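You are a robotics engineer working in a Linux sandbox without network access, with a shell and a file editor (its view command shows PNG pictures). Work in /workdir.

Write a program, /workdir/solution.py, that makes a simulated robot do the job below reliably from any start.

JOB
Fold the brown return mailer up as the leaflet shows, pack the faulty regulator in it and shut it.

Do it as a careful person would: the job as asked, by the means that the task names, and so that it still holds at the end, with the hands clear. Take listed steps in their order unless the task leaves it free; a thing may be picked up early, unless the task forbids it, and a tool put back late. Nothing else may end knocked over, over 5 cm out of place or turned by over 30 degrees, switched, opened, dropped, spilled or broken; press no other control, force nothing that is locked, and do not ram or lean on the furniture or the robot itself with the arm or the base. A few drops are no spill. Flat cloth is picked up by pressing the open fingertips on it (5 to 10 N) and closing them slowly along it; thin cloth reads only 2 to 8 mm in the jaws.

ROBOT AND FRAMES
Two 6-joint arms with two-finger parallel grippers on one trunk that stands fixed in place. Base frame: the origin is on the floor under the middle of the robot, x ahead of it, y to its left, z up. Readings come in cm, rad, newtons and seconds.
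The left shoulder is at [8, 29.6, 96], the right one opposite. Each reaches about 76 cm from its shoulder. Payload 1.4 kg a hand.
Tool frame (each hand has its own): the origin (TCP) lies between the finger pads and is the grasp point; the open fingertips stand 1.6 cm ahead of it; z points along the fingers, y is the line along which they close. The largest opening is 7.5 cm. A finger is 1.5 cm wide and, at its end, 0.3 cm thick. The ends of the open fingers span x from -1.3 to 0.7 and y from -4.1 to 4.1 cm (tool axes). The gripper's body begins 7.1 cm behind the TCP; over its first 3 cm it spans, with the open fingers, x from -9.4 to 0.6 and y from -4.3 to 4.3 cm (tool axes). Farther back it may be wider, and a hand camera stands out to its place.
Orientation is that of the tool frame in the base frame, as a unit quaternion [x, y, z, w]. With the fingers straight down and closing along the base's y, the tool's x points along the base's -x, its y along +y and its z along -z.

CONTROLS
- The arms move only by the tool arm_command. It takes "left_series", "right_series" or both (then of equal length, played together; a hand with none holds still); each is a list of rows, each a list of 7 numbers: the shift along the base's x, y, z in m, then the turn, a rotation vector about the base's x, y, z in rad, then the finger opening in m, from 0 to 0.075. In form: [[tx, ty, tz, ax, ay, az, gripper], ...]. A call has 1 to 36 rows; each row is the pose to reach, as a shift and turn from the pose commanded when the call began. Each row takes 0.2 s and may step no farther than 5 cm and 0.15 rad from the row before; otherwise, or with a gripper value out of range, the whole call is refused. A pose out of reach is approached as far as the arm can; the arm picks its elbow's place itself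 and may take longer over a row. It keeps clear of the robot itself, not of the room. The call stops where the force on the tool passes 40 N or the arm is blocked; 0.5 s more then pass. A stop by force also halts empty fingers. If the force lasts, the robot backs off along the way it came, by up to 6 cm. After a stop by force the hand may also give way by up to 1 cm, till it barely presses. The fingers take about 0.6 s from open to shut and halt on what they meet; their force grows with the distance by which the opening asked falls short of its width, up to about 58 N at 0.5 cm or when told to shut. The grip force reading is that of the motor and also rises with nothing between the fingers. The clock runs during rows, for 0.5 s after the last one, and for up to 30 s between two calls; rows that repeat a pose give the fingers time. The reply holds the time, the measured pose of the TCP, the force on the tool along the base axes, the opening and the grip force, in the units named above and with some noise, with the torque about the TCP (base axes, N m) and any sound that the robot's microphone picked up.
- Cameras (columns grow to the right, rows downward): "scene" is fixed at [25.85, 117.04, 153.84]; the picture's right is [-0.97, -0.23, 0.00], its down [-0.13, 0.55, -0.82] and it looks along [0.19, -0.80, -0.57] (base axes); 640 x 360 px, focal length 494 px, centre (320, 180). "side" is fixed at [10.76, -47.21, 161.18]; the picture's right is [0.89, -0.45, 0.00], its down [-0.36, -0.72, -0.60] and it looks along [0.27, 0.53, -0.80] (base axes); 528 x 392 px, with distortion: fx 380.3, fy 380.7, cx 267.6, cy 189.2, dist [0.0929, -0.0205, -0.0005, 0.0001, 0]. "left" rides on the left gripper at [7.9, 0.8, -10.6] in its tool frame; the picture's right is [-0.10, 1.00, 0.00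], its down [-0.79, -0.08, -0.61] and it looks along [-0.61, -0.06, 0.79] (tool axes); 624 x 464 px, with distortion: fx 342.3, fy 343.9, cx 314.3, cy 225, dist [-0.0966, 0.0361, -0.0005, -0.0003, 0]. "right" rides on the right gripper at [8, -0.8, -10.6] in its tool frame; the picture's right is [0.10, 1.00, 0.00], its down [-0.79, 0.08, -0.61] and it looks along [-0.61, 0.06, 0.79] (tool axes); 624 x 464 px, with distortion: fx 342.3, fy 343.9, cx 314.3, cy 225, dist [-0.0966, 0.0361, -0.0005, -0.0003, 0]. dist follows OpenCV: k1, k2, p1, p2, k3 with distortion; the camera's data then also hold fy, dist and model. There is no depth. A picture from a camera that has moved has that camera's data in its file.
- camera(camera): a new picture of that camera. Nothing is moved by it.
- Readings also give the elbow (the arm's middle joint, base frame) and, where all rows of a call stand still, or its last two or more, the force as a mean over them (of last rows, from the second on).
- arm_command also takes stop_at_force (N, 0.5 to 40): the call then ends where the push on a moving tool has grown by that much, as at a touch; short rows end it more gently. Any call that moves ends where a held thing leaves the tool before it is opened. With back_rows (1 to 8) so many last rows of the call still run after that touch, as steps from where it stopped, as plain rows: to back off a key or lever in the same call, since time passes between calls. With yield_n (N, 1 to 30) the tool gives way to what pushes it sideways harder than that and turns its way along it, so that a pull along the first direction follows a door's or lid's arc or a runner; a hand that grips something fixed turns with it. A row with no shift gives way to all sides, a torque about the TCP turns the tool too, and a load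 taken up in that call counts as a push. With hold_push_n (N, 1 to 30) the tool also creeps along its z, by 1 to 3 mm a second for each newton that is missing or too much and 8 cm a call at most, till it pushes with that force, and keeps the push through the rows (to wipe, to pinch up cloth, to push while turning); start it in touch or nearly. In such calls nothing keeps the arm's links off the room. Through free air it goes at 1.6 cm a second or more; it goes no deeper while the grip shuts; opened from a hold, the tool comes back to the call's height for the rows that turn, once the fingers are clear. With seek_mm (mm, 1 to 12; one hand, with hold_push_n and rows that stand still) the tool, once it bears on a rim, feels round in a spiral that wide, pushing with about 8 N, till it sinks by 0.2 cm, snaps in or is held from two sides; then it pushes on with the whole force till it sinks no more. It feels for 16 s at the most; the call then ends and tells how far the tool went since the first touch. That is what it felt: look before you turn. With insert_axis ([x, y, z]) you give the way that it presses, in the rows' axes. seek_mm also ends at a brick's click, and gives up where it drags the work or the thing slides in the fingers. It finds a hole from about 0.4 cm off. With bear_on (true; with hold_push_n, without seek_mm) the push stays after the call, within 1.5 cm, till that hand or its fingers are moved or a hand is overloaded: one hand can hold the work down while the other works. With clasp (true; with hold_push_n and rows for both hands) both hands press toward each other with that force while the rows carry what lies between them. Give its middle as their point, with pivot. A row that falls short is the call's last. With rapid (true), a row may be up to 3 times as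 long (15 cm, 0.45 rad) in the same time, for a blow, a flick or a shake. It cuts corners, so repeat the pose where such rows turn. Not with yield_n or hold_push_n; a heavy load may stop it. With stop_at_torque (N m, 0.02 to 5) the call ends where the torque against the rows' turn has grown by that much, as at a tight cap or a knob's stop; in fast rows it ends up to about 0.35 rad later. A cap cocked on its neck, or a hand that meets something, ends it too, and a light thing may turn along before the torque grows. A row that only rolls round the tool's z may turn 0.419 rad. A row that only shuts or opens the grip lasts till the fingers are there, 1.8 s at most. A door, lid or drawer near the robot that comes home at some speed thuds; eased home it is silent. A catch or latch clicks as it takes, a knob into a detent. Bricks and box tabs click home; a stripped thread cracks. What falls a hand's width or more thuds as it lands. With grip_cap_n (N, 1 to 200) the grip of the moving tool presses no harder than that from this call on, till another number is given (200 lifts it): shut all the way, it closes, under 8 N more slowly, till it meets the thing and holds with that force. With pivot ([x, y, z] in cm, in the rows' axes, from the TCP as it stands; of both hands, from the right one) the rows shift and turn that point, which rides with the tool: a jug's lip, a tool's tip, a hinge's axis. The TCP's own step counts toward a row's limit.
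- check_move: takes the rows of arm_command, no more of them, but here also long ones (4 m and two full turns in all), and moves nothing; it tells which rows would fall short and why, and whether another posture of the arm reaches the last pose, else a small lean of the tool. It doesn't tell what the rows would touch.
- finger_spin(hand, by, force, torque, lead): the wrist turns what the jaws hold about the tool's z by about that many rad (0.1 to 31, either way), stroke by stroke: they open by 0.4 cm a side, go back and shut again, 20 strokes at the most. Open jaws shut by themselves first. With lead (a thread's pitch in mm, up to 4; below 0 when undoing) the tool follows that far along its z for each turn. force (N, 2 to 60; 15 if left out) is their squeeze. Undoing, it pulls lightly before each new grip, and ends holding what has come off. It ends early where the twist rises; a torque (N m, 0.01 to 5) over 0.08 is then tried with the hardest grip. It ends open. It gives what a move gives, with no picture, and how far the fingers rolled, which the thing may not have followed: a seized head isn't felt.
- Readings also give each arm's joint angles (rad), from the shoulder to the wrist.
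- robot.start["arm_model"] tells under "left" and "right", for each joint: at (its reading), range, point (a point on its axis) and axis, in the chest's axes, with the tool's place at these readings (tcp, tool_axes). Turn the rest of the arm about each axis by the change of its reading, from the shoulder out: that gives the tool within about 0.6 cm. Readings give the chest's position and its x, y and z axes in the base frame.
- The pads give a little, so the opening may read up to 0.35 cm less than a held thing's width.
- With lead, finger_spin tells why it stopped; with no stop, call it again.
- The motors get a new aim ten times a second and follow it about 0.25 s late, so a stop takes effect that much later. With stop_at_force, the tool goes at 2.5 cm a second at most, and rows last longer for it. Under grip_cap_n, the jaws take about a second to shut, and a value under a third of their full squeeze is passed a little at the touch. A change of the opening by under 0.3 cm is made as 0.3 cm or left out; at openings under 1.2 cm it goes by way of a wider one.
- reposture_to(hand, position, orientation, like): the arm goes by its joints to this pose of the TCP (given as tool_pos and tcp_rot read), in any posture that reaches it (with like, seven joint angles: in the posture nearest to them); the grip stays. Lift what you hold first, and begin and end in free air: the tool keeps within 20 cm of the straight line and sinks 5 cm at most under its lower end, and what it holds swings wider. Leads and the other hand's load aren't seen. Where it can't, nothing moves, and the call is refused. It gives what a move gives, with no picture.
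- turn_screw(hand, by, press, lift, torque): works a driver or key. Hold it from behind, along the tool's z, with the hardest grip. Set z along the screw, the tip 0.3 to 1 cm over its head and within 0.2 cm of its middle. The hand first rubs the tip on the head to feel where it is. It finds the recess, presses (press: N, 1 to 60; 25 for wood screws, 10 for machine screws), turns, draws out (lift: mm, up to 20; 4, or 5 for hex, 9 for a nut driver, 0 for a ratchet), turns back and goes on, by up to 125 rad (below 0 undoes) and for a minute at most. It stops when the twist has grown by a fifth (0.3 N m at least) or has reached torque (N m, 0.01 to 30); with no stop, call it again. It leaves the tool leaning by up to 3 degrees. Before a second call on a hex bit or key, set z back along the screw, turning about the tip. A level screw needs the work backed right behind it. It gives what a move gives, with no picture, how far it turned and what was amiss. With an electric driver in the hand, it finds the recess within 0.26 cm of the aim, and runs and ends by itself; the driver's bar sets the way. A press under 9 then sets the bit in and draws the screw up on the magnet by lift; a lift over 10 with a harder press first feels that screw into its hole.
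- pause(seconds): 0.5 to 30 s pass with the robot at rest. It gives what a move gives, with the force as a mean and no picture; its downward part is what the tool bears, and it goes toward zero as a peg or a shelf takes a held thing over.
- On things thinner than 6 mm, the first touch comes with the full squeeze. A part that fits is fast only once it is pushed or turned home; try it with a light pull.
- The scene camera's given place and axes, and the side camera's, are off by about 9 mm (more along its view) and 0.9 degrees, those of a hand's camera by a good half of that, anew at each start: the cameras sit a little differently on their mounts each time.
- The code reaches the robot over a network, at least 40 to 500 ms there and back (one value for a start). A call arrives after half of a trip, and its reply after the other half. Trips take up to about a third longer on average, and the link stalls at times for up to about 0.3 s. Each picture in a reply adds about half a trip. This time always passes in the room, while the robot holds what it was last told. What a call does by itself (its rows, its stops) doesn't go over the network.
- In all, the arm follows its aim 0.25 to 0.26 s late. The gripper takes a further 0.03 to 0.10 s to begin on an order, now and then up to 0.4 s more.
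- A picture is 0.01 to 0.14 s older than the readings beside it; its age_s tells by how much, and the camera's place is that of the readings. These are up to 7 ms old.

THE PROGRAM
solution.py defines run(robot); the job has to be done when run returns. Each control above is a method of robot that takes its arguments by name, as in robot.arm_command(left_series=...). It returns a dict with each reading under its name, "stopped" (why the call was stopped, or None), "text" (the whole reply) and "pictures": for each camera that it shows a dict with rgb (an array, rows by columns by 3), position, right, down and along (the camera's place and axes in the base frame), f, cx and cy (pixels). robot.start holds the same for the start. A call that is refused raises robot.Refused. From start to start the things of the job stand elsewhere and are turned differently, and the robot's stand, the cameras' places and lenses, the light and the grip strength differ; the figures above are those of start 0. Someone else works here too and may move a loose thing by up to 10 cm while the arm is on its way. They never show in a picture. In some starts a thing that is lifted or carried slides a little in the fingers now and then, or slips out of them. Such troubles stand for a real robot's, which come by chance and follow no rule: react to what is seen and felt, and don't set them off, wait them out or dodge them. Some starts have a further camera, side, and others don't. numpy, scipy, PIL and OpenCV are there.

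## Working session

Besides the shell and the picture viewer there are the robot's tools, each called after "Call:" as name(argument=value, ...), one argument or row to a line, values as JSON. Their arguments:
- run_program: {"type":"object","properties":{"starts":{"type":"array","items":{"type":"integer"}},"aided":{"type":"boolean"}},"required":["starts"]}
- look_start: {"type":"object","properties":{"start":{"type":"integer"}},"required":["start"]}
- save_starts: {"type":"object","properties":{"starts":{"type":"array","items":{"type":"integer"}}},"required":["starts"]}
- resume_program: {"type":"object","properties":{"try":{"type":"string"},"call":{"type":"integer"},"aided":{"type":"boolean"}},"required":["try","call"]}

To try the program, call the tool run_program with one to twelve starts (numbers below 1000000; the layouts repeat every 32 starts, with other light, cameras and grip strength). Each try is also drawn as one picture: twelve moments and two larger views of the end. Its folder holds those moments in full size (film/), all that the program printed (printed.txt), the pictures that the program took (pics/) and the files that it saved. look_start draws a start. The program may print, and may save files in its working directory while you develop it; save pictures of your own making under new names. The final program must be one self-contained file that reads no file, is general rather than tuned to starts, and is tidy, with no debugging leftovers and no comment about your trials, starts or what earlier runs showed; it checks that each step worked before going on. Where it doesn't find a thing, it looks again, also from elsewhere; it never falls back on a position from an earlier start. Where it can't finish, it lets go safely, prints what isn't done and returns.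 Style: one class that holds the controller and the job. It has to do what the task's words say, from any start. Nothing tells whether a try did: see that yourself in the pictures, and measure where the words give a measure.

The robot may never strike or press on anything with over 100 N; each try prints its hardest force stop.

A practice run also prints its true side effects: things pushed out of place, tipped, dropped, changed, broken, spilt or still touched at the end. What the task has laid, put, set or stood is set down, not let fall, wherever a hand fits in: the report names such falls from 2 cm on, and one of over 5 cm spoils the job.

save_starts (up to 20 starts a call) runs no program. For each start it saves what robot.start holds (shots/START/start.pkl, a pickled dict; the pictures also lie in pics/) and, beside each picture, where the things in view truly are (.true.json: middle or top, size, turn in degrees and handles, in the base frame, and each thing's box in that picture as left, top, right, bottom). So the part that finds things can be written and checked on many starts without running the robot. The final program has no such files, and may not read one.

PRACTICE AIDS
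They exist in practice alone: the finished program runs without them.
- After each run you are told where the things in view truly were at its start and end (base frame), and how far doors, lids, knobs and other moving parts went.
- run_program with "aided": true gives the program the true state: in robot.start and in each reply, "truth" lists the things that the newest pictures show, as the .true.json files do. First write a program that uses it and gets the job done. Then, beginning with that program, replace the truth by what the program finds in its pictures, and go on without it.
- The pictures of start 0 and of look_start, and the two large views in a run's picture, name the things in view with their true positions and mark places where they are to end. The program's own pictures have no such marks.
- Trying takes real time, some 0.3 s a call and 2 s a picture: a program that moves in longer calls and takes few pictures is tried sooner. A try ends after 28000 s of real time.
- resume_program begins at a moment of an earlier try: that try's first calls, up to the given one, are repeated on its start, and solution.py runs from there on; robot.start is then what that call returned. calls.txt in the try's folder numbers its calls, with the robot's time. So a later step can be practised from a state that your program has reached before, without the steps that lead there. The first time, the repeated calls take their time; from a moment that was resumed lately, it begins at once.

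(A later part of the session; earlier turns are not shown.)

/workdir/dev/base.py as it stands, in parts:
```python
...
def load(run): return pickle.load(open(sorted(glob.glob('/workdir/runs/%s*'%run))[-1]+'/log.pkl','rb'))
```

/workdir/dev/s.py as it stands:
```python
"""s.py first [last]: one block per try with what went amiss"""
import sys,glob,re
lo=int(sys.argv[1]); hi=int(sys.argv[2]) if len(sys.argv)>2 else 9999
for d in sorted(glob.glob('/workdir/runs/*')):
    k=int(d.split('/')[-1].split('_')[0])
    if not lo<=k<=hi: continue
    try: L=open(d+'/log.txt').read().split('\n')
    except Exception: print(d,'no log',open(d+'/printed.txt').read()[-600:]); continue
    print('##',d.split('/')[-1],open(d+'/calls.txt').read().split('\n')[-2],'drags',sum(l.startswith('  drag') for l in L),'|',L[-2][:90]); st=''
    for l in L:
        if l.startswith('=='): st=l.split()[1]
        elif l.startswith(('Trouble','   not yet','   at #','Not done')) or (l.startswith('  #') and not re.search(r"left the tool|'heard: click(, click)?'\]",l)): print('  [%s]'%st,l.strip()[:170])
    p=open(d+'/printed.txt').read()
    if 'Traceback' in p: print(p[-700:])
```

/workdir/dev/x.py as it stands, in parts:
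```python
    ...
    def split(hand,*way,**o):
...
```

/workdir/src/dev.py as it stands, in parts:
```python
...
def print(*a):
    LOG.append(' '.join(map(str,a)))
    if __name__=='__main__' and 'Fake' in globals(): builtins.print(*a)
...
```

Call:
run_program(
  starts=[79,80,81,82,83,84],
  aided=true,
)

```text
start 79: the program ran to its end; ended at 1394 s after 539 calls; force stops 0; side effects: none; picture: runs/101_start79/film.png
truly, at the start (base frame, cm): brown return mailer middle [49.6, 32.7, 74.1], turned 50.0 degrees; faulty regulator middle [50.5, -6.0, 76.0], turned 151.0 degrees; brown return mailer inside top [49.3, 32.9, 74.3], turned 50.0 degrees; brown return mailer tuck flap middle [31.1, 48.3, 74.1], turned to -0.0 degrees (shut 90.0, open 0.0); brown return mailer lid middle [37.0, 43.3, 74.1], turned to -0.0 degrees (shut 90.0, open 0.0); brown return mailer right lid wing middle [43.4, 51.1, 74.1], turned to 0.0 degrees (shut 90.0, open 0.0); brown return mailer left lid wing middle [30.4, 35.6, 74.1], turned to 0.0 degrees (shut 90.0, open 0.0); brown return mailer back wall middle [43.2, 38.1, 74.1], turned to -0.0 degrees (shut 90.0, open 0.0); brown return mailer right back ear middle [50.7, 46.7, 74.1], turned to 0.0 degrees (shut 90.0, open 0.0); brown return mailer left back ear middle [35.9, 29.2, 74.1], turned to 0.0 degrees (shut 90.0, open 0.0); regulator tray middle [50.8, -6.2, 74.7], turned 151.0 degrees
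truly, at the end (base frame, cm): brown return mailer middle [39.7, 15.7, 74.1], turned -88.0 degrees; faulty regulator middle [40.1, 14.9, 75.9], turned -108.0 degrees; brown return mailer inside top [40.1, 15.7, 74.3], turned -88.0 degrees; brown return mailer left wall top middle [39.5, 24.7, 79.4], turned to 92.1 degrees (shut 90.0, open 0.0); brown return mailer left front ear middle [36.3, 24.6, 76.7], turned to 89.5 degrees (shut 90.0, open 0.0); brown return mailer left outer wall middle [39.5, 25.1, 76.8], turned to 89.5 degrees (shut 90.0, open 0.0); brown return mailer left inner wall middle [39.5, 24.4, 76.8], turned to 87.1 degrees (shut 90.0, open 0.0); brown return mailer left lid wing middle [39.5, 23.8, 77.3], turned to 92.7 degrees (shut 90.0, open 0.0); brown return mailer left back ear middle [42.6, 24.8, 76.6], turned to 89.5 degrees (shut 90.0, open 0.0); brown return mailer lid middle [39.8, 15.7, 79.2], turned to 91.0 degrees (shut 90.0, open 0.0); brown return mailer front wall middle [34.0, 15.6, 76.8], turned to 89.1 degrees (shut 90.0, open 0.0); brown return mailer tuck flap middle [34.3, 15.6, 76.7], turned to 88.5 degrees (shut 90.0, open 0.0); brown return mailer back wall middle [45.3, 15.9, 76.8], turned to 91.4 degrees (shut 90.0, open 0.0)
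truly, parts that move: brown return mailer tuck flap turns from 90 (shut) to 0 (open) degrees: -0 at the start, -0 to 125.1 on the way, 88.5 at the end; brown return mailer lid turns from 90 (shut) to 0 (open) degrees: -0 at the start, -7.2 to 91 on the way, 91 at the end; brown return mailer right lid wing turns from 90 (shut) to 0 (open) degrees: 0 at the start, 0 to 155.7 on the way, 92.6 at the end; brown return mailer left lid wing turns from 90 (shut) to 0 (open) degrees: 0 at the start, 0 to 155.5 on the way, 92.7 at the end; brown return mailer back wall turns from 90 (shut) to 0 (open) degrees: -0 at the start, -0.1 to 151.4 on the way, 91.4 at the end; brown return mailer right back ear turns from 90 (shut) to 0 (open) degrees: 0 at the start, -47.2 to 149.5 on the way, 89.5 at the end; brown return mailer left back ear turns from 90 (shut) to 0 (open) degrees: 0 at the start, -47.2 to 147.8 on the way, 89.5 at the end; brown return mailer left outer wall turns from 90 (shut) to 0 (open) degrees: -0 at the start, -0.2 to 90.5 on the way, 89.5 at the end
20 539 The regulator is packed and the mailer is shut.

start 80: the program ran to its end; ended at 1090 s after 417 calls; force stops 0; side effects: none; picture: runs/101_start80/film.png
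truly, at the start (base frame, cm): brown return mailer middle [53.6, 27.3, 74.1], turned 164.0 degrees; faulty regulator middle [50.9, -16.2, 76.0], turned 31.0 degrees; brown return mailer inside top [53.5, 26.9, 74.3], turned 164.0 degrees; brown return mailer right back ear middle [40.3, 22.5, 74.1], turned to 0.0 degrees (shut 90.0, open 0.0); brown return mailer right inner wall middle [36.3, 32.2, 74.1], turned to 0.0 degrees (shut 90.0, open 0.0); brown return mailer right wall top middle [39.1, 31.4, 74.1], turned to 0.0 degrees (shut 90.0, open 0.0); brown return mailer right outer wall middle [42.0, 30.6, 74.1], turned to -0.0 degrees (shut 90.0, open 0.0); brown return mailer right lid wing middle [39.4, 14.1, 74.1], turned to 0.0 degrees (shut 90.0, open 0.0); brown return mailer right front ear middle [44.7, 38.3, 74.1], turned to -0.0 degrees (shut 90.0, open 0.0); brown return mailer back wall middle [51.3, 19.3, 74.1], turned to -0.0 degrees (shut 90.0, open 0.0); brown return mailer lid middle [49.1, 11.5, 74.1], turned to -0.0 degrees (shut 90.0, open 0.0); brown return mailer tuck flap middle [47.0, 4.0, 74.1], turned to -0.0 degrees (shut 90.0, open 0.0); regulator tray middle [50.5, -16.4, 74.7], turned 31.0 degrees; brown return mailer front wall middle [55.8, 35.3, 74.1], turned to 0.0 degrees (shut 90.0, open 0.0); brown return mailer left lid wing middle [58.9, 8.7, 74.1], turned to 0.0 degrees (shut 90.0, open 0.0); brown return mailer left back ear middle [62.4, 16.4, 74.1], turned to 0.0 degrees (shut 90.0, open 0.0)
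truly, at the end (base frame, cm): brown return mailer middle [39.6, 13.1, 74.1], turned -87.0 degrees; faulty regulator middle [40.1, 13.4, 75.9], turned 94.0 degrees; brown return mailer inside top [40.0, 13.1, 74.3], turned -87.0 degrees; brown return mailer left wall top middle [39.2, 22.1, 79.4], turned to 90.6 degrees (shut 90.0, open 0.0); brown return mailer left front ear middle [36.0, 21.9, 76.7], turned to 89.5 degrees (shut 90.0, open 0.0); brown return mailer left outer wall middle [39.2, 22.4, 76.8], turned to 89.5 degrees (shut 90.0, open 0.0); brown return mailer left inner wall middle [39.2, 21.7, 76.8], turned to 88.7 degrees (shut 90.0, open 0.0); brown return mailer left lid wing middle [39.2, 21.2, 77.3], turned to 92.3 degrees (shut 90.0, open 0.0); brown return mailer left back ear middle [42.3, 22.2, 76.6], turned to 89.5 degrees (shut 90.0, open 0.0); regulator tray middle [50.5, -16.4, 74.7], turned 31.0 degrees; brown return mailer lid middle [39.6, 13.1, 79.2], turned to 91.0 degrees (shut 90.0, open 0.0); brown return mailer front wall middle [33.9, 12.8, 76.8], turned to 89.1 degrees (shut 90.0, open 0.0); brown return mailer tuck flap middle [34.2, 12.8, 76.7], turned to 88.5 degrees (shut 90.0, open 0.0); brown return mailer back wall middle [45.2, 13.4, 76.8], turned to 91.4 degrees (shut 90.0, open 0.0)
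truly, parts that move: brown return mailer right back ear turns from 90 (shut) to 0 (open) degrees: 0 at the start, -47.9 to 150.6 on the way, 89.5 at the end; brown return mailer right inner wall turns from 90 (shut) to 0 (open) degrees: 0 at the start, 0 to 102.9 on the way, 86.9 at the end; brown return mailer right wall top turns from 90 (shut) to 0 (open) degrees: 0 at the start, -0.5 to 98.6 on the way, 92.4 at the end; brown return mailer right outer wall turns from 90 (shut) to 0 (open) degrees: -0 at the start, -0.1 to 90.5 on the way, 89.5 at the end; brown return mailer right lid wing turns from 90 (shut) to 0 (open) degrees: 0 at the start, -0.1 to 153.3 on the way, 90.8 at the end; brown return mailer right front ear turns from 90 (shut) to 0 (open) degrees: -0 at the start, -0 to 152.3 on the way, 89.5 at the end; brown return mailer back wall turns from 90 (shut) to 0 (open) degrees: -0 at the start, -0.1 to 151.5 on the way, 91.4 at the end; brown return mailer lid turns from 90 (shut) to 0 (open) degrees: -0 at the start, -9.3 to 91 on the way, 91 at the end
20 417 The regulator is packed and the mailer is shut.

start 81: the program ran to its end; ended at 1141 s after 408 calls; force stops 0; side effects: none; picture: runs/101_start81/film.png
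truly, at the start (base frame, cm): brown return mailer middle [40.9, 6.8, 74.1], turned -77.0 degrees; faulty regulator middle [54.7, -33.8, 76.0], turned 29.0 degrees; brown return mailer inside top [41.3, 6.9, 74.3], turned -77.0 degrees; brown return mailer left inner wall middle [36.8, 24.2, 74.1], turned to 0.0 degrees (shut 90.0, open 0.0); brown return mailer left wall top middle [37.4, 21.4, 74.1], turned to 0.0 degrees (shut 90.0, open 0.0); brown return mailer left outer wall middle [38.1, 18.5, 74.1], turned to -0.0 degrees (shut 90.0, open 0.0); brown return mailer left front ear middle [30.3, 16.0, 74.1], turned to -0.0 degrees (shut 90.0, open 0.0); brown return mailer left back ear middle [46.2, 19.8, 74.1], turned to 0.0 degrees (shut 90.0, open 0.0); regulator tray middle [54.4, -33.9, 74.7], turned 29.0 degrees; brown return mailer left lid wing middle [54.7, 20.5, 74.1], turned to 0.0 degrees (shut 90.0, open 0.0)
truly, at the end (base frame, cm): brown return mailer middle [39.6, 11.7, 74.1], turned -87.0 degrees; faulty regulator middle [40.3, 12.1, 75.9], turned 93.0 degrees; brown return mailer inside top [40.0, 11.7, 74.3], turned -87.0 degrees; brown return mailer left wall top middle [39.1, 20.7, 79.4], turned to 91.4 degrees (shut 90.0, open 0.0); regulator tray middle [54.4, -33.9, 74.7], turned 29.0 degrees; brown return mailer left front ear middle [35.9, 20.5, 76.7], turned to 89.5 degrees (shut 90.0, open 0.0); brown return mailer left outer wall middle [39.1, 21.1, 76.8], turned to 89.5 degrees (shut 90.0, open 0.0); brown return mailer left inner wall middle [39.1, 20.4, 76.8], turned to 87.8 degrees (shut 90.0, open 0.0); brown return mailer left lid wing middle [39.1, 19.8, 77.3], turned to 91.9 degrees (shut 90.0, open 0.0); brown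 return mailer left back ear middle [42.2, 20.9, 76.6], turned to 89.5 degrees (shut 90.0, open 0.0); brown return mailer lid middle [39.6, 11.7, 79.2], turned to 91.0 degrees (shut 90.0, open 0.0); brown return mailer front wall middle [33.9, 11.4, 76.8], turned to 89.1 degrees (shut 90.0, open 0.0); brown return mailer tuck flap middle [34.2, 11.4, 76.7], turned to 88.5 degrees (shut 90.0, open 0.0); brown return mailer back wall middle [45.2, 12.1, 76.8], turned to 91.4 degrees (shut 90.0, open 0.0)
truly, parts that move: brown return mailer left inner wall turns from 90 (shut) to 0 (open) degrees: 0 at the start, 0 to 110.3 on the way, 87.8 at the end; brown return mailer left wall top turns from 90 (shut) to 0 (open) degrees: 0 at the start, 0 to 98.4 on the way, 91.4 at the end; brown return mailer left outer wall turns from 90 (shut) to 0 (open) degrees: -0 at the start, -0 to 90.5 on the way, 89.5 at the end; brown return mailer left front ear turns from 90 (shut) to 0 (open) degrees: -0 at the start, -0 to 166.7 on the way, 89.5 at the end; brown return mailer left back ear turns from 90 (shut) to 0 (open) degrees: 0 at the start, -45.1 to 145.4 on the way, 89.5 at the end; brown return mailer left lid wing turns from 90 (shut) to 0 (open) degrees: 0 at the start, -0.1 to 154.4 on the way, 91.9 at the end; brown return mailer front wall turns from 90 (shut) to 0 (open) degrees: 0 at the start, -0.1 to 94.5 on the way, 89.1 at the end; brown return mailer back wall turns from 90 (shut) to 0 (open) degrees: -0 at the start, -0.1 to 150.8 on the way, 91.4 at the end
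20 408 The regulator is packed and the mailer is shut.

start 82: the program ran to its end; ended at 1059 s after 405 calls; force stops 0; side effects: none; picture: runs/101_start82/film.png
truly, at the start (base frame, cm): brown return mailer middle [42.5, 12.3, 74.1], turned -110.0 degrees; faulty regulator middle [53.0, -15.9, 76.0], turned 98.0 degrees; brown return mailer inside top [42.8, 12.1, 74.3], turned -110.0 degrees; brown return mailer front wall middle [34.7, 15.1, 74.1], turned to 0.0 degrees (shut 90.0, open 0.0); brown return mailer left front ear middle [38.8, 25.8, 74.1], turned to -0.0 degrees (shut 90.0, open 0.0); brown return mailer left outer wall middle [46.7, 23.5, 74.1], turned to -0.0 degrees (shut 90.0, open 0.0); brown return mailer left wall top middle [47.7, 26.3, 74.1], turned to 0.0 degrees (shut 90.0, open 0.0); brown return mailer left inner wall middle [48.7, 29.0, 74.1], turned to 0.0 degrees (shut 90.0, open 0.0); brown return mailer right front ear middle [30.8, 4.4, 74.1], turned to -0.0 degrees (shut 90.0, open 0.0); brown return mailer left back ear middle [54.1, 20.2, 74.1], turned to 0.0 degrees (shut 90.0, open 0.0); brown return mailer back wall middle [50.3, 9.4, 74.1], turned to -0.0 degrees (shut 90.0, open 0.0); brown return mailer right outer wall middle [38.3, 1.0, 74.1], turned to -0.0 degrees (shut 90.0, open 0.0); brown return mailer right wall top middle [37.3, -1.8, 74.1], turned to 0.0 degrees (shut 90.0, open 0.0); brown return mailer right inner wall middle [36.2, -4.5, 74.1], turned to 0.0 degrees (shut 90.0, open 0.0); brown return mailer right back ear middle [46.1, -1.3, 74.1], turned to 0.0 degrees (shut 90.0, open 0.0); brown return mailer left lid wing middle [61.5, 16.0, 74.1], turned to 0.0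 degrees (shut 90.0, open 0.0)
truly, at the end (base frame, cm): brown return mailer middle [39.7, 10.4, 74.1], turned -90.0 degrees; brown return mailer inside top [40.1, 10.4, 74.3], turned -90.0 degrees; brown return mailer left wall top middle [39.7, 19.4, 79.4], turned to 90.9 degrees (shut 90.0, open 0.0); brown return mailer left front ear middle [36.5, 19.4, 76.7], turned to 89.5 degrees (shut 90.0, open 0.0); brown return mailer left outer wall middle [39.7, 19.8, 76.8], turned to 89.5 degrees (shut 90.0, open 0.0); brown return mailer left inner wall middle [39.7, 19.1, 76.8], turned to 88.3 degrees (shut 90.0, open 0.0); brown return mailer left lid wing middle [39.7, 18.6, 77.3], turned to 91.7 degrees (shut 90.0, open 0.0); brown return mailer left back ear middle [42.9, 19.4, 76.6], turned to 89.5 degrees (shut 90.0, open 0.0); brown return mailer lid middle [39.7, 10.4, 79.2], turned to 91.0 degrees (shut 90.0, open 0.0); brown return mailer front wall middle [34.0, 10.4, 76.8], turned to 89.1 degrees (shut 90.0, open 0.0); regulator tray middle [53.1, -16.3, 74.7], turned 98.0 degrees; brown return mailer tuck flap middle [34.3, 10.4, 76.7], turned to 88.5 degrees (shut 90.0, open 0.0); brown return mailer back wall middle [45.3, 10.4, 76.8], turned to 91.4 degrees (shut 90.0, open 0.0)
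truly, parts that move: brown return mailer front wall turns from 90 (shut) to 0 (open) degrees: 0 at the start, 0 to 91.4 on the way, 89.1 at the end; brown return mailer left front ear turns from 90 (shut) to 0 (open) degrees: -0 at the start, -0 to 163.5 on the way, 89.5 at the end; brown return mailer left outer wall turns from 90 (shut) to 0 (open) degrees: -0 at the start, -0 to 90.5 on the way, 89.5 at the end; brown return mailer left wall top turns from 90 (shut) to 0 (open) degrees: 0 at the start, 0 to 98.2 on the way, 90.9 at the end; brown return mailer left inner wall turns from 90 (shut) to 0 (open) degrees: 0 at the start, 0 to 107.6 on the way, 88.3 at the end; brown return mailer right front ear turns from 90 (shut) to 0 (open) degrees: -0 at the start, -0 to 155.2 on the way, 89.5 at the end; brown return mailer left back ear turns from 90 (shut) to 0 (open) degrees: 0 at the start, -53.2 to 147.8 on the way, 89.5 at the end; brown return mailer back wall turns from 90 (shut) to 0 (open) degrees: -0 at the start, -0.1 to 153 on the way, 91.4 at the end
20 405 The regulator is packed and the mailer is shut.

start 83: the program ran to its end; ended at 1175 s after 429 calls; force stops 0; side effects: none; picture: runs/101_start83/film.png
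truly, at the start (base frame, cm): brown return mailer middle [49.5, 19.9, 74.1], turned -32.0 degrees; faulty regulator middle [53.4, -25.6, 76.0], turned -50.0 degrees; brown return mailer inside top [49.7, 20.3, 74.3], turned -32.0 degrees; brown return mailer left inner wall middle [34.4, 29.6, 74.1], turned to 0.0 degrees (shut 90.0, open 0.0); brown return mailer left wall top middle [36.9, 28.0, 74.1], turned to 0.0 degrees (shut 90.0, open 0.0); brown return mailer left back ear middle [44.2, 33.0, 74.1], turned to 0.0 degrees (shut 90.0, open 0.0); brown return mailer left outer wall middle [39.4, 26.4, 74.1], turned to -0.0 degrees (shut 90.0, open 0.0); brown return mailer left lid wing middle [49.9, 39.3, 74.1], turned to 0.0 degrees (shut 90.0, open 0.0); regulator tray middle [53.1, -25.3, 74.7], turned -50.0 degrees; brown return mailer left front ear middle [35.4, 19.2, 74.1], turned to -0.0 degrees (shut 90.0, open 0.0)
truly, at the end (base frame, cm): brown return mailer middle [39.9, 11.5, 74.1], turned -88.0 degrees; brown return mailer inside top [40.3, 11.5, 74.3], turned -88.0 degrees; brown return mailer left wall top middle [39.6, 20.5, 79.4], turned to 90.6 degrees (shut 90.0, open 0.0); brown return mailer left front ear middle [36.4, 20.4, 76.7], turned to 89.5 degrees (shut 90.0, open 0.0); brown return mailer left outer wall middle [39.6, 20.9, 76.8], turned to 89.5 degrees (shut 90.0, open 0.0); brown return mailer left inner wall middle [39.6, 20.1, 76.8], turned to 88.7 degrees (shut 90.0, open 0.0); brown return mailer left lid wing middle [39.6, 19.5, 77.3], turned to 94.9 degrees (shut 90.0, open 0.0); regulator tray middle [53.1, -25.3, 74.7], turned -50.0 degrees; brown return mailer left back ear middle [42.7, 20.6, 76.6], turned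 to 89.5 degrees (shut 90.0, open 0.0); brown return mailer lid middle [39.9, 11.5, 79.2], turned to 91.0 degrees (shut 90.0, open 0.0); brown return mailer front wall middle [34.2, 11.3, 76.8], turned to 89.1 degrees (shut 90.0, open 0.0); brown return mailer tuck flap middle [34.5, 11.4, 76.7], turned to 88.5 degrees (shut 90.0, open 0.0); brown return mailer back wall middle [45.4, 11.7, 76.8], turned to 91.4 degrees (shut 90.0, open 0.0)
truly, parts that move: brown return mailer left inner wall turns from 90 (shut) to 0 (open) degrees: 0 at the start, 0 to 111 on the way, 88.7 at the end; brown return mailer left wall top turns from 90 (shut) to 0 (open) degrees: 0 at the start, 0 to 98.9 on the way, 90.6 at the end; brown return mailer left back ear turns from 90 (shut) to 0 (open) degrees: 0 at the start, -53 to 149.2 on the way, 89.5 at the end; brown return mailer left outer wall turns from 90 (shut) to 0 (open) degrees: -0 at the start, -0.1 to 90.5 on the way, 89.5 at the end; brown return mailer left lid wing turns from 90 (shut) to 0 (open) degrees: 0 at the start, 0 to 158.7 on the way, 94.9 at the end; brown return mailer left front ear turns from 90 (shut) to 0 (open) degrees: -0 at the start, -0 to 166.8 on the way, 89.5 at the end; brown return mailer front wall turns from 90 (shut) to 0 (open) degrees: 0 at the start, 0 to 94.5 on the way, 89.1 at the end; brown return mailer back wall turns from 90 (shut) to 0 (open) degrees: -0 at the start, -0.1 to 153 on the way, 91.4 at the end
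20 429 The regulator is packed and the mailer is shut.

start 84: the program ran to its end; ended at 1143 s after 407 calls; force stops 1, the hardest at 42 N; side effects: none; picture: runs/101_start84/film.png
truly, at the start (base frame, cm): brown return mailer middle [46.5, 22.1, 74.1], turned -34.0 degrees; faulty regulator middle [60.0, -11.6, 76.0], turned 126.0 degrees; brown return mailer inside top [46.7, 22.5, 74.3], turned -34.0 degrees; brown return mailer left front ear middle [32.4, 21.9, 74.1], turned to -0.0 degrees (shut 90.0, open 0.0); brown return mailer left wall top middle [34.1, 30.6, 74.1], turned to -0.0 degrees (shut 90.0, open 0.0); brown return mailer left outer wall middle [36.6, 28.9, 74.1], turned to -0.0 degrees (shut 90.0, open 0.0); brown return mailer left inner wall middle [31.7, 32.2, 74.1], turned to -0.0 degrees (shut 90.0, open 0.0); brown return mailer front wall middle [41.8, 15.3, 74.1], turned to 0.0 degrees (shut 90.0, open 0.0); brown return mailer left back ear middle [41.6, 35.3, 74.1], turned to 0.0 degrees (shut 90.0, open 0.0); brown return mailer back wall middle [51.2, 29.0, 74.1], turned to -0.0 degrees (shut 90.0, open 0.0); brown return mailer left lid wing middle [47.5, 41.5, 74.1], turned to 0.0 degrees (shut 90.0, open 0.0); brown return mailer right front ear middle [51.3, 8.9, 74.1], turned to -0.0 degrees (shut 90.0, open 0.0); brown return mailer right outer wall middle [56.4, 15.3, 74.1], turned to -0.0 degrees (shut 90.0, open 0.0); brown return mailer lid middle [55.8, 35.7, 74.1], turned to -0.0 degrees (shut 90.0, open 0.0); brown return mailer right back ear middle [60.6, 22.4, 74.1], turned to 0.0 degrees (shut 90.0, open 0.0); brown return mailer right wall top middle [58.8, 13.7, 74.1], turned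 to 0.0 degrees (shut 90.0, open 0.0)
truly, at the end (base frame, cm): brown return mailer middle [40.5, 12.6, 74.1], turned -86.0 degrees; faulty regulator middle [40.4, 11.7, 75.9], turned -105.0 degrees; brown return mailer inside top [40.9, 12.7, 74.3], turned -86.0 degrees; brown return mailer left wall top middle [39.9, 21.6, 79.4], turned to 93.2 degrees (shut 90.0, open 0.0); brown return mailer left front ear middle [36.7, 21.4, 76.7], turned to 89.5 degrees (shut 90.0, open 0.0); brown return mailer left outer wall middle [39.9, 22.0, 76.8], turned to 89.5 degrees (shut 90.0, open 0.0); brown return mailer left inner wall middle [39.9, 21.2, 76.8], turned to 86.0 degrees (shut 90.0, open 0.0); brown return mailer left lid wing middle [40.0, 20.8, 77.3], turned to 90.9 degrees (shut 90.0, open 0.0); brown return mailer left back ear middle [43.0, 21.8, 76.6], turned to 89.5 degrees (shut 90.0, open 0.0); brown return mailer lid middle [40.5, 12.6, 79.2], turned to 91.0 degrees (shut 90.0, open 0.0); brown return mailer front wall middle [34.8, 12.2, 76.8], turned to 89.1 degrees (shut 90.0, open 0.0); brown return mailer tuck flap middle [35.1, 12.3, 76.7], turned to 88.5 degrees (shut 90.0, open 0.0); brown return mailer back wall middle [46.1, 13.0, 76.8], turned to 91.4 degrees (shut 90.0, open 0.0)
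truly, parts that move: brown return mailer left front ear turns from 90 (shut) to 0 (open) degrees: -0 at the start, -0 to 160.8 on the way, 89.5 at the end; brown return mailer left wall top turns from 90 (shut) to 0 (open) degrees: -0 at the start, -0 to 98.2 on the way, 93.2 at the end; brown return mailer left outer wall turns from 90 (shut) to 0 (open) degrees: -0 at the start, -0.2 to 90.4 on the way, 89.5 at the end; brown return mailer left inner wall turns from 90 (shut) to 0 (open) degrees: -0 at the start, -0 to 110.9 on the way, 86 at the end; brown return mailer front wall turns from 90 (shut) to 0 (open) degrees: 0 at the start, 0 to 96.8 on the way, 89.1 at the end; brown return mailer left back ear turns from 90 (shut) to 0 (open) degrees: 0 at the start, -49.2 to 144.4 on the way, 89.5 at the end; brown return mailer back wall turns from 90 (shut) to 0 (open) degrees: -0 at the start, -0 to 151.9 on the way, 91.4 at the end; brown return mailer left lid wing turns from 90 (shut) to 0 (open) degrees: 0 at the start, 0 to 152.8 on the way, 90.9 at the end
20 407 The regulator is packed and the mailer is shut.
```

```bash
cd /workdir && python3 dev/s.py 100
```

```text
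## 100_start78 420 1224.3 s arm_command drags 5 | The regulator is packed and the mailer is shut.
## 101_start79 539 1394.3 s arm_command drags 15 | The regulator is packed and the mailer is shut.
## 101_start80 417 1089.9 s arm_command drags 5 | The regulator is packed and the mailer is shut.
## 101_start81 408 1140.5 s arm_command drags 4 | The regulator is packed and the mailer is shut.
## 101_start82 405 1058.5 s arm_command drags 4 | The regulator is packed and the mailer is shut.
## 101_start83 429 1174.9 s arm_command drags 4 | The regulator is packed and the mailer is shut.
  [19] not yet folding the crease "wingL" [77]
## 101_start84 407 1142.7 s arm_command drags 3 | The regulator is packed and the mailer is shut.
  [13] #270 ['heard: click, click', 'stopped in row 3 (left hand): the force on the tool passed its limit at 42 N (the readings are from after the ']
  [13] Trouble while rolling in a side wall: stopped in row 3 (left hand): the force on the tool passed its limit at 42 N (the readings are from after the stop); the commanded p
  [13] at #270 <lambda>>lock_side>roll_in>move>go
  [14] #309 ['the right forearm leant on something, up to 4 N']
```

```bash
cd /workdir && bash dev/l.sh 101_start84 13 14 | cut -c1-200; grep -n "def " src/job.py
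```

```text
== 13 rolling in a side wall 245
#248 l (42.5 11.1 -84) err(0.6 -0.9 -1.7) topR 91 innerR 88 | front=90 897/12 82%316 s7 
#252 r (42.3 10.6 -84) err(0.4 -1.4 -1.8)  |  1049/9 92%189 s6 
   pinch 0.23
#257 l (42.2 11.0 -84) err(0.2 -1.1 -1.8)  |  707/6 73%296 s7 f0.33
#260 l (42.3 11.2 -84) err(0.3 -0.9 -1.9)  |  527/6 91%304 s6 
  #270 ['heard: click, click', 'stopped in row 3 (left hand): the force on the tool passed its limit at 42 N (the readings are from after the ']
Trouble while rolling in a side wall: stopped in row 3 (left hand): the force on the tool passed its limit at 42 N (the readings are from after the st
   at #270 <lambda>>lock_side>roll_in>move>go
#276 r (42.0 11.5 -84) err(0.3 -1.1 -2.4) topL 80 innerL 99 frontearL 90 | front=90 topL!(80)=92 842/6 90%259 s12 
#281 l (42.2 11.7 -83) err(0.5 -0.9 -1.9) outerL 90 backearL 90 | outerL=89 topL!(80)=89 innerL=93 685/2 80%385 s7 f0.62
#285 l (41.8 11.4 -83) err(0.1 -1.2 -1.8)  | outerL=89 topL!(80)=90 innerL!(99)=69 600/6 80%432 s3 f0.58
#288 l (42.2 11.5 -83) err(0.5 -1.1 -1.7)  | topL!(80)=92 innerL!(99)=69 1142/5 82%302 s2 
== 14 packing the regulator 291
#295 r (42.3 11.5 -83) err(0.4 -1.1 -1.5) topL 95 |  798/2 83%354 s4 f0.70
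#301 reg [ 60.41 -13.63 124.35] [1.33 2.12] ([60.0, -11.6, 76.0], 126.0, 0)
   label [ 60.87 -14.49   2.22] [ 60.41 -13.63   2.17]
   plan right None tilt 4 margin 0.41 gap -0.3 7 9
   grip 5.07
  #309 ['the right forearm leant on something, up to 4 N']
#316 reg [41.89 11.15 76.62] [1.34 2.12] ([41.4, 11.8, 75.9], -101.0, 0)
14:def finger(side, opening):
19:def backed_off(pose, by):
23:def shifted(pose, *by):
27:def change_of(begin, end):
35:    def do_job(self):
62:    def achieve(self, task, work, done=None, **creases):
86:    def fold(self, name, wanted, least, work, *arguments):
91:    def withdraw(self):
102:    def angle(self, name):
105:    def locked(self, side):
108:    def panel(self, name, **angles):
117:    def on_panel(self, name, point, **angles):
121:    def placed(self, poses, stand=None):
128:    def at(self, *point):
131:    def off(self, stand):
136:    def survey(self):
153:    def find_mailer(self, **creases):
169:    def calibrate(self, views):
182:    def find_regulator(self):
201:    def overview(self, hand, target=(0, 2, 5), **guesses):
207:    def take_stock(self, *names):
220:    def approach(self, hand, make, moving=None, pinch=False, **options):
231:    def park(self, hand):
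236:    def lift_off(self, hand, by=7):
241:    def release(self, hand):
253:    def room(self, stands, points):
260:    def first_stand(self):
266:    def second_stand(self):
277:    def lay_out(self, within=2.2):
286:    def next_stroke(self, goal):
302:    def pressing_pose(self, hand, place, height=0.0, force=0.0):
309:    def finger_paths(self, change):
331:    def drag(self, change, force=7):
354:    def peel_tuck(self, hand='left', upto=48):
358:        def pose(roll, opening, height=0.0, push=0 * UP, span=5.7):
372:    def pin_floor(self, hand, place, turn, force=18):
378:    def behind_back_wall(self, a, radius=4.45, lean=55, force=0.0):
383:    def push_back_wall(self, poses, pinned, ending, seconds, **guesses):
401:    def raise_back_wall(self):
403:        def poses():
414:    def fold_back_wall(self):
416:        def poses():
424:    def front_grip(self, hand, a, pitch, reach=2.0, opening=0.0, press=0.0):
431:    def check_pinch(self, hand):
436:    def carried(self, pose, goal):
443:    def hold_tuck(self, hand):
447:        def poses():
458:    def tipped(self, holder, pivot, axis, angle, lift=0.3):
463:    def raise_front_wall(self):
467:        def pose(a, reach=2.3, opening=0.0, press=0.0):
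470:        def poses():
494:    def hold_front(self, hand, pitch=25):
502:        def poses():
522:    def fold_ear(self, wall, side):
525:        def pose(a, behind=0.0):
534:        def poses():
550:    def square_back_wall(self, side):
554:        def pose(a, behind=0.0):
558:        def poses():
567:    def lock_side(self, side):
576:    def roll_in(self, side):
581:        def pose(a, bend, opening=0.0, force=3.0, behind=0.0, reach=3.0):
587:        def behind_outer(a, behind=0.0):
591:        def astride(opening, height, force=0.0):
594:        def poses():
636:    def press_ridge(self, side):
647:    def regulator_in_mailer(self):
651:    def packed(self):
654:    def regulator_grips(self, hand):
656:        def grips(turned, skew, twist, pitch):
660:        def rating(choice):
669:    def pack(self, hand='right'):
710:    def flap_grip(self, side, name, point, pitch, a, out=0.0, opening=0.0):
716:    def fold_tuck(self, side='R', turned=84):
720:        def grip(*where):
723:        def press(a, opening=3.2, force=0.0):
727:        def poses():
745:    def start_wing(self, side, peak=72):
748:        def grip(*where):
751:        def poses():
765:    def fold_wing(self, side):
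770:        def pose(a, behind=0.0, slack=0.0, force=0.0):
777:        def poses():
792:    def back_stop(self, side):
800:    def reopen_lid(self, side):
804:        def pose(lid, tuck, ahead=0.0):
808:        def poses():
820:    def shut_lid(self, side='L', x=4.5):
824:        def pose(lid, tuck, slack=0.0, force=0.0):
831:        def on_lid(a, lean, force):
834:        def poses():
```

```bash
cd /workdir && sed -n '/def lock_side/,/def pack/p' src/job.py
```

```text
    def lock_side(self, side):
        """A side wall holds once both its tabs have clicked into the floor."""
        if self.clicks < 2:
            self.roll_in(side)
        if self.clicks:
            self.press_ridge(side)
        if self.clicks >= 2 - self.attempt // 2:
            self.fixed += [name + side for name in ('outer', 'top', 'inner', 'frontear', 'backear')]

    def roll_in(self, side):
        """Get under a side, raise it, roll its inner wall over the ears and stroke that down till the tabs click."""
        hand, holder, s = WORKER[side], other_hand(WORKER[side]), SIDE[side]
        outer, top, inner = (name + side for name in ('outer', 'top', 'inner'))

        def pose(a, bend, opening=0.0, force=3.0, behind=0.0, reach=3.0):
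            R, t = self.panel(inner, **{outer: a, top: max(bend - 20, 0) / 2, inner: bend - max(bend - 20, 0) / 2})
            place = R @ (s * (15.305 + reach), -1.3, -CARD / 2 - behind) + t
            lean = np.interp(a + bend, [50, 110, 180, 225], [48, 22, 18, 0])
            return Pose(np.maximum(place, (-99, -99, 1.2)), down(90, 24, s * lean), opening, finger(s, opening), force * R[:, 2])

        def behind_outer(a, behind=0.0):
            place = self.on_panel(outer, (s * 12.8, -1.3, -CARD / 2 - behind), **{outer: a})
            return Pose(np.maximum(place, (-99, -99, 1.2)), down(90, 24, s * 45), 6.0, finger(-s, 6.0))

        def astride(opening, height, force=0.0):
            return Pose(vec(s * (9.45 - opening / 2), -1.3, height), down(90, 24, 0), opening, push=-force * UP, square=True)

        def poses():
            rest, bend = self.angle(outer), max(self.angle(top) + self.angle(inner), 0)
            if bend > 70:
                way = [shifted(behind_outer(rest, 1), 2 * s, 0, 6), behind_outer(rest, 1), *map(behind_outer, np.linspace(rest, 90, 6))]
            else:
                begin = Pose(self.on_panel(inner, (s * 22, -1.3, 0)) * (1, 1, 0) + 1.2 * UP, down(90, 24, s * 48))
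                way = [shifted(begin, 0, 0, 4), begin, shifted(begin, -s * 2.7, 0, 0)]
                way = way if rest < 15 else [backed_off(pose(rest, bend, behind=2), 4)]
                way += [pose(a, bend + 7 * min(a / 15, 1), np.interp(a, [50, 90], [0, 3]), 1.5,
                             np.interp(a, [0, 30], [1.5, 0.3]), np.interp(a, [20, 60], [4, 3])) for a in np.linspace(np.clip(rest, 12, 85), 90, 15)]
            way += [pose(90, b, np.interp(b, [20, 60], [3, 4.2]), 4, 0.2, np.interp(b, [90, 135], [3, 3.8]))
                    for b in np.linspace(np.clip(bend + 10, 35, 120), 135, 11)]
            way += [astride(*step) for step in ((3.7, 2.2), (3.2, 1.5), (2.7, 1.1), (2.3, 1.1), (1.9, 1.2), (1.5, 1.3), (0.8, 1.3))]
            return way + [astride(1.5, 3), astride(0.8, 3)] + [astride(0.8, *step) for step in ((2.2, 12), (1.6, 13), (1.1, 14))]
        self.hold_front(holder, 35)
        if not self.fixed:
            self.square_back_wall(side)
        way = self.approach(hand, poses, outer)
        way, (raised, pinch, *slide) = way[:-5], way[-5:]
        if self.angle(outer) < 15:
            held = *self.aim[holder], None
            self.go({holder: [self.tipped(holder, (-s * 9.3, 0, 0), (0, -s, 0), 7.5)], hand: [way.pop(0)]}, step=1)
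            self.move(hand, way.pop(0), step=1)
            self.move(holder, held, step=0.5)
        self.move(hand, *way[:-6])
        self.wait(20)
        self.peek(hand)  # DEV
        self.move(hand, *way[-6:], way[-1], way[-1])
        self.peek(hand)  # DEV
        for name in (outer, top, inner):
            self.expect(crease(name), rad(90), rad(3))
        for opening in (0.8, 0.7, 0.9, 0.75):
            if self.clicks < 2:
                self.move(hand, (*self.read(hand), 1.5), (None, None, 1.5), raised, *[(*pinch[:2], opening)] * 4)
            for command in slide:
                if self.clicks < 2:
                    self.move(hand, (*command[:2], opening), step=0.2)
                    self.peek(hand)  # DEV
        self.release(hand)
        if not self.clicks:
            self.take_stock(outer, top, inner)

    def press_ridge(self, side):
        """Press a side wall home, so that its top is flat for the lid to lie on."""
        hand, touch = WORKER[side], Pose(vec(SIDE[side] * 8.75, 0, 5.6), down(90, 24, 0), push=-3 * UP)
        poses = [backed_off(touch, 5), backed_off(touch, 1), touch, touch, *[touch._replace(push=-(18 + 3 * self.attempt) * UP)] * 3]
        self.move(hand, *self.approach(hand, lambda: poses, 'outer' + side), step=0.6)
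        self.wait(10)
        self.peek(hand)  # DEV
        self.lift_off(hand)

    # ---- packing

    def regulator_in_mailer(self):
        x, y, turn = change_of(self.x[STAND], self.regulator)
        return np.r_[vec(x, y) @ rotv(self.x[5] * UP)[:2, :2], wrap(2 * deg(turn)) / 2]

    def packed(self):
```

```bash
cd /workdir && cat > dev/moved.py <<'E'
import sys,glob,pickle,numpy as np,json
lo=int(sys.argv[1])
for d in sorted(glob.glob('/workdir/runs/*')):
    k=int(d.split('/')[-1].split('_')[0])
    if k<lo: continue
    try: L=pickle.load(open(d+'/log.pkl','rb'))
    except Exception: continue
    first={}; out=[]
    for e in L:
        if e['kind']!='pic' or not e.get('truth'): continue
        for t in e['truth']:
            n=t['name']
            if n.startswith('brown') or 'centre' not in t: continue
            c=np.array(t['centre'])
            if n in first and np.linalg.norm(c-first[n])>1 and not (n.startswith('faulty') and 'pack' in ' '.join(e['stack'])): 
                out.append((e['n'],n,first[n].tolist(),c.tolist(),e['stack'][-3:]))
            first[n]=c
    out=[o for o in out if not(o[1].startswith('faulty') and abs(o[3][0]-41)<6 and abs(o[3][1]-12)<8)]
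    if out: print(d.split('/')[-1],out[:3])
    del L
print(sorted(first))
E
timeout 560 python3 dev/moved.py 85
```

```text
['faulty regulator', 'regulator tray']
```

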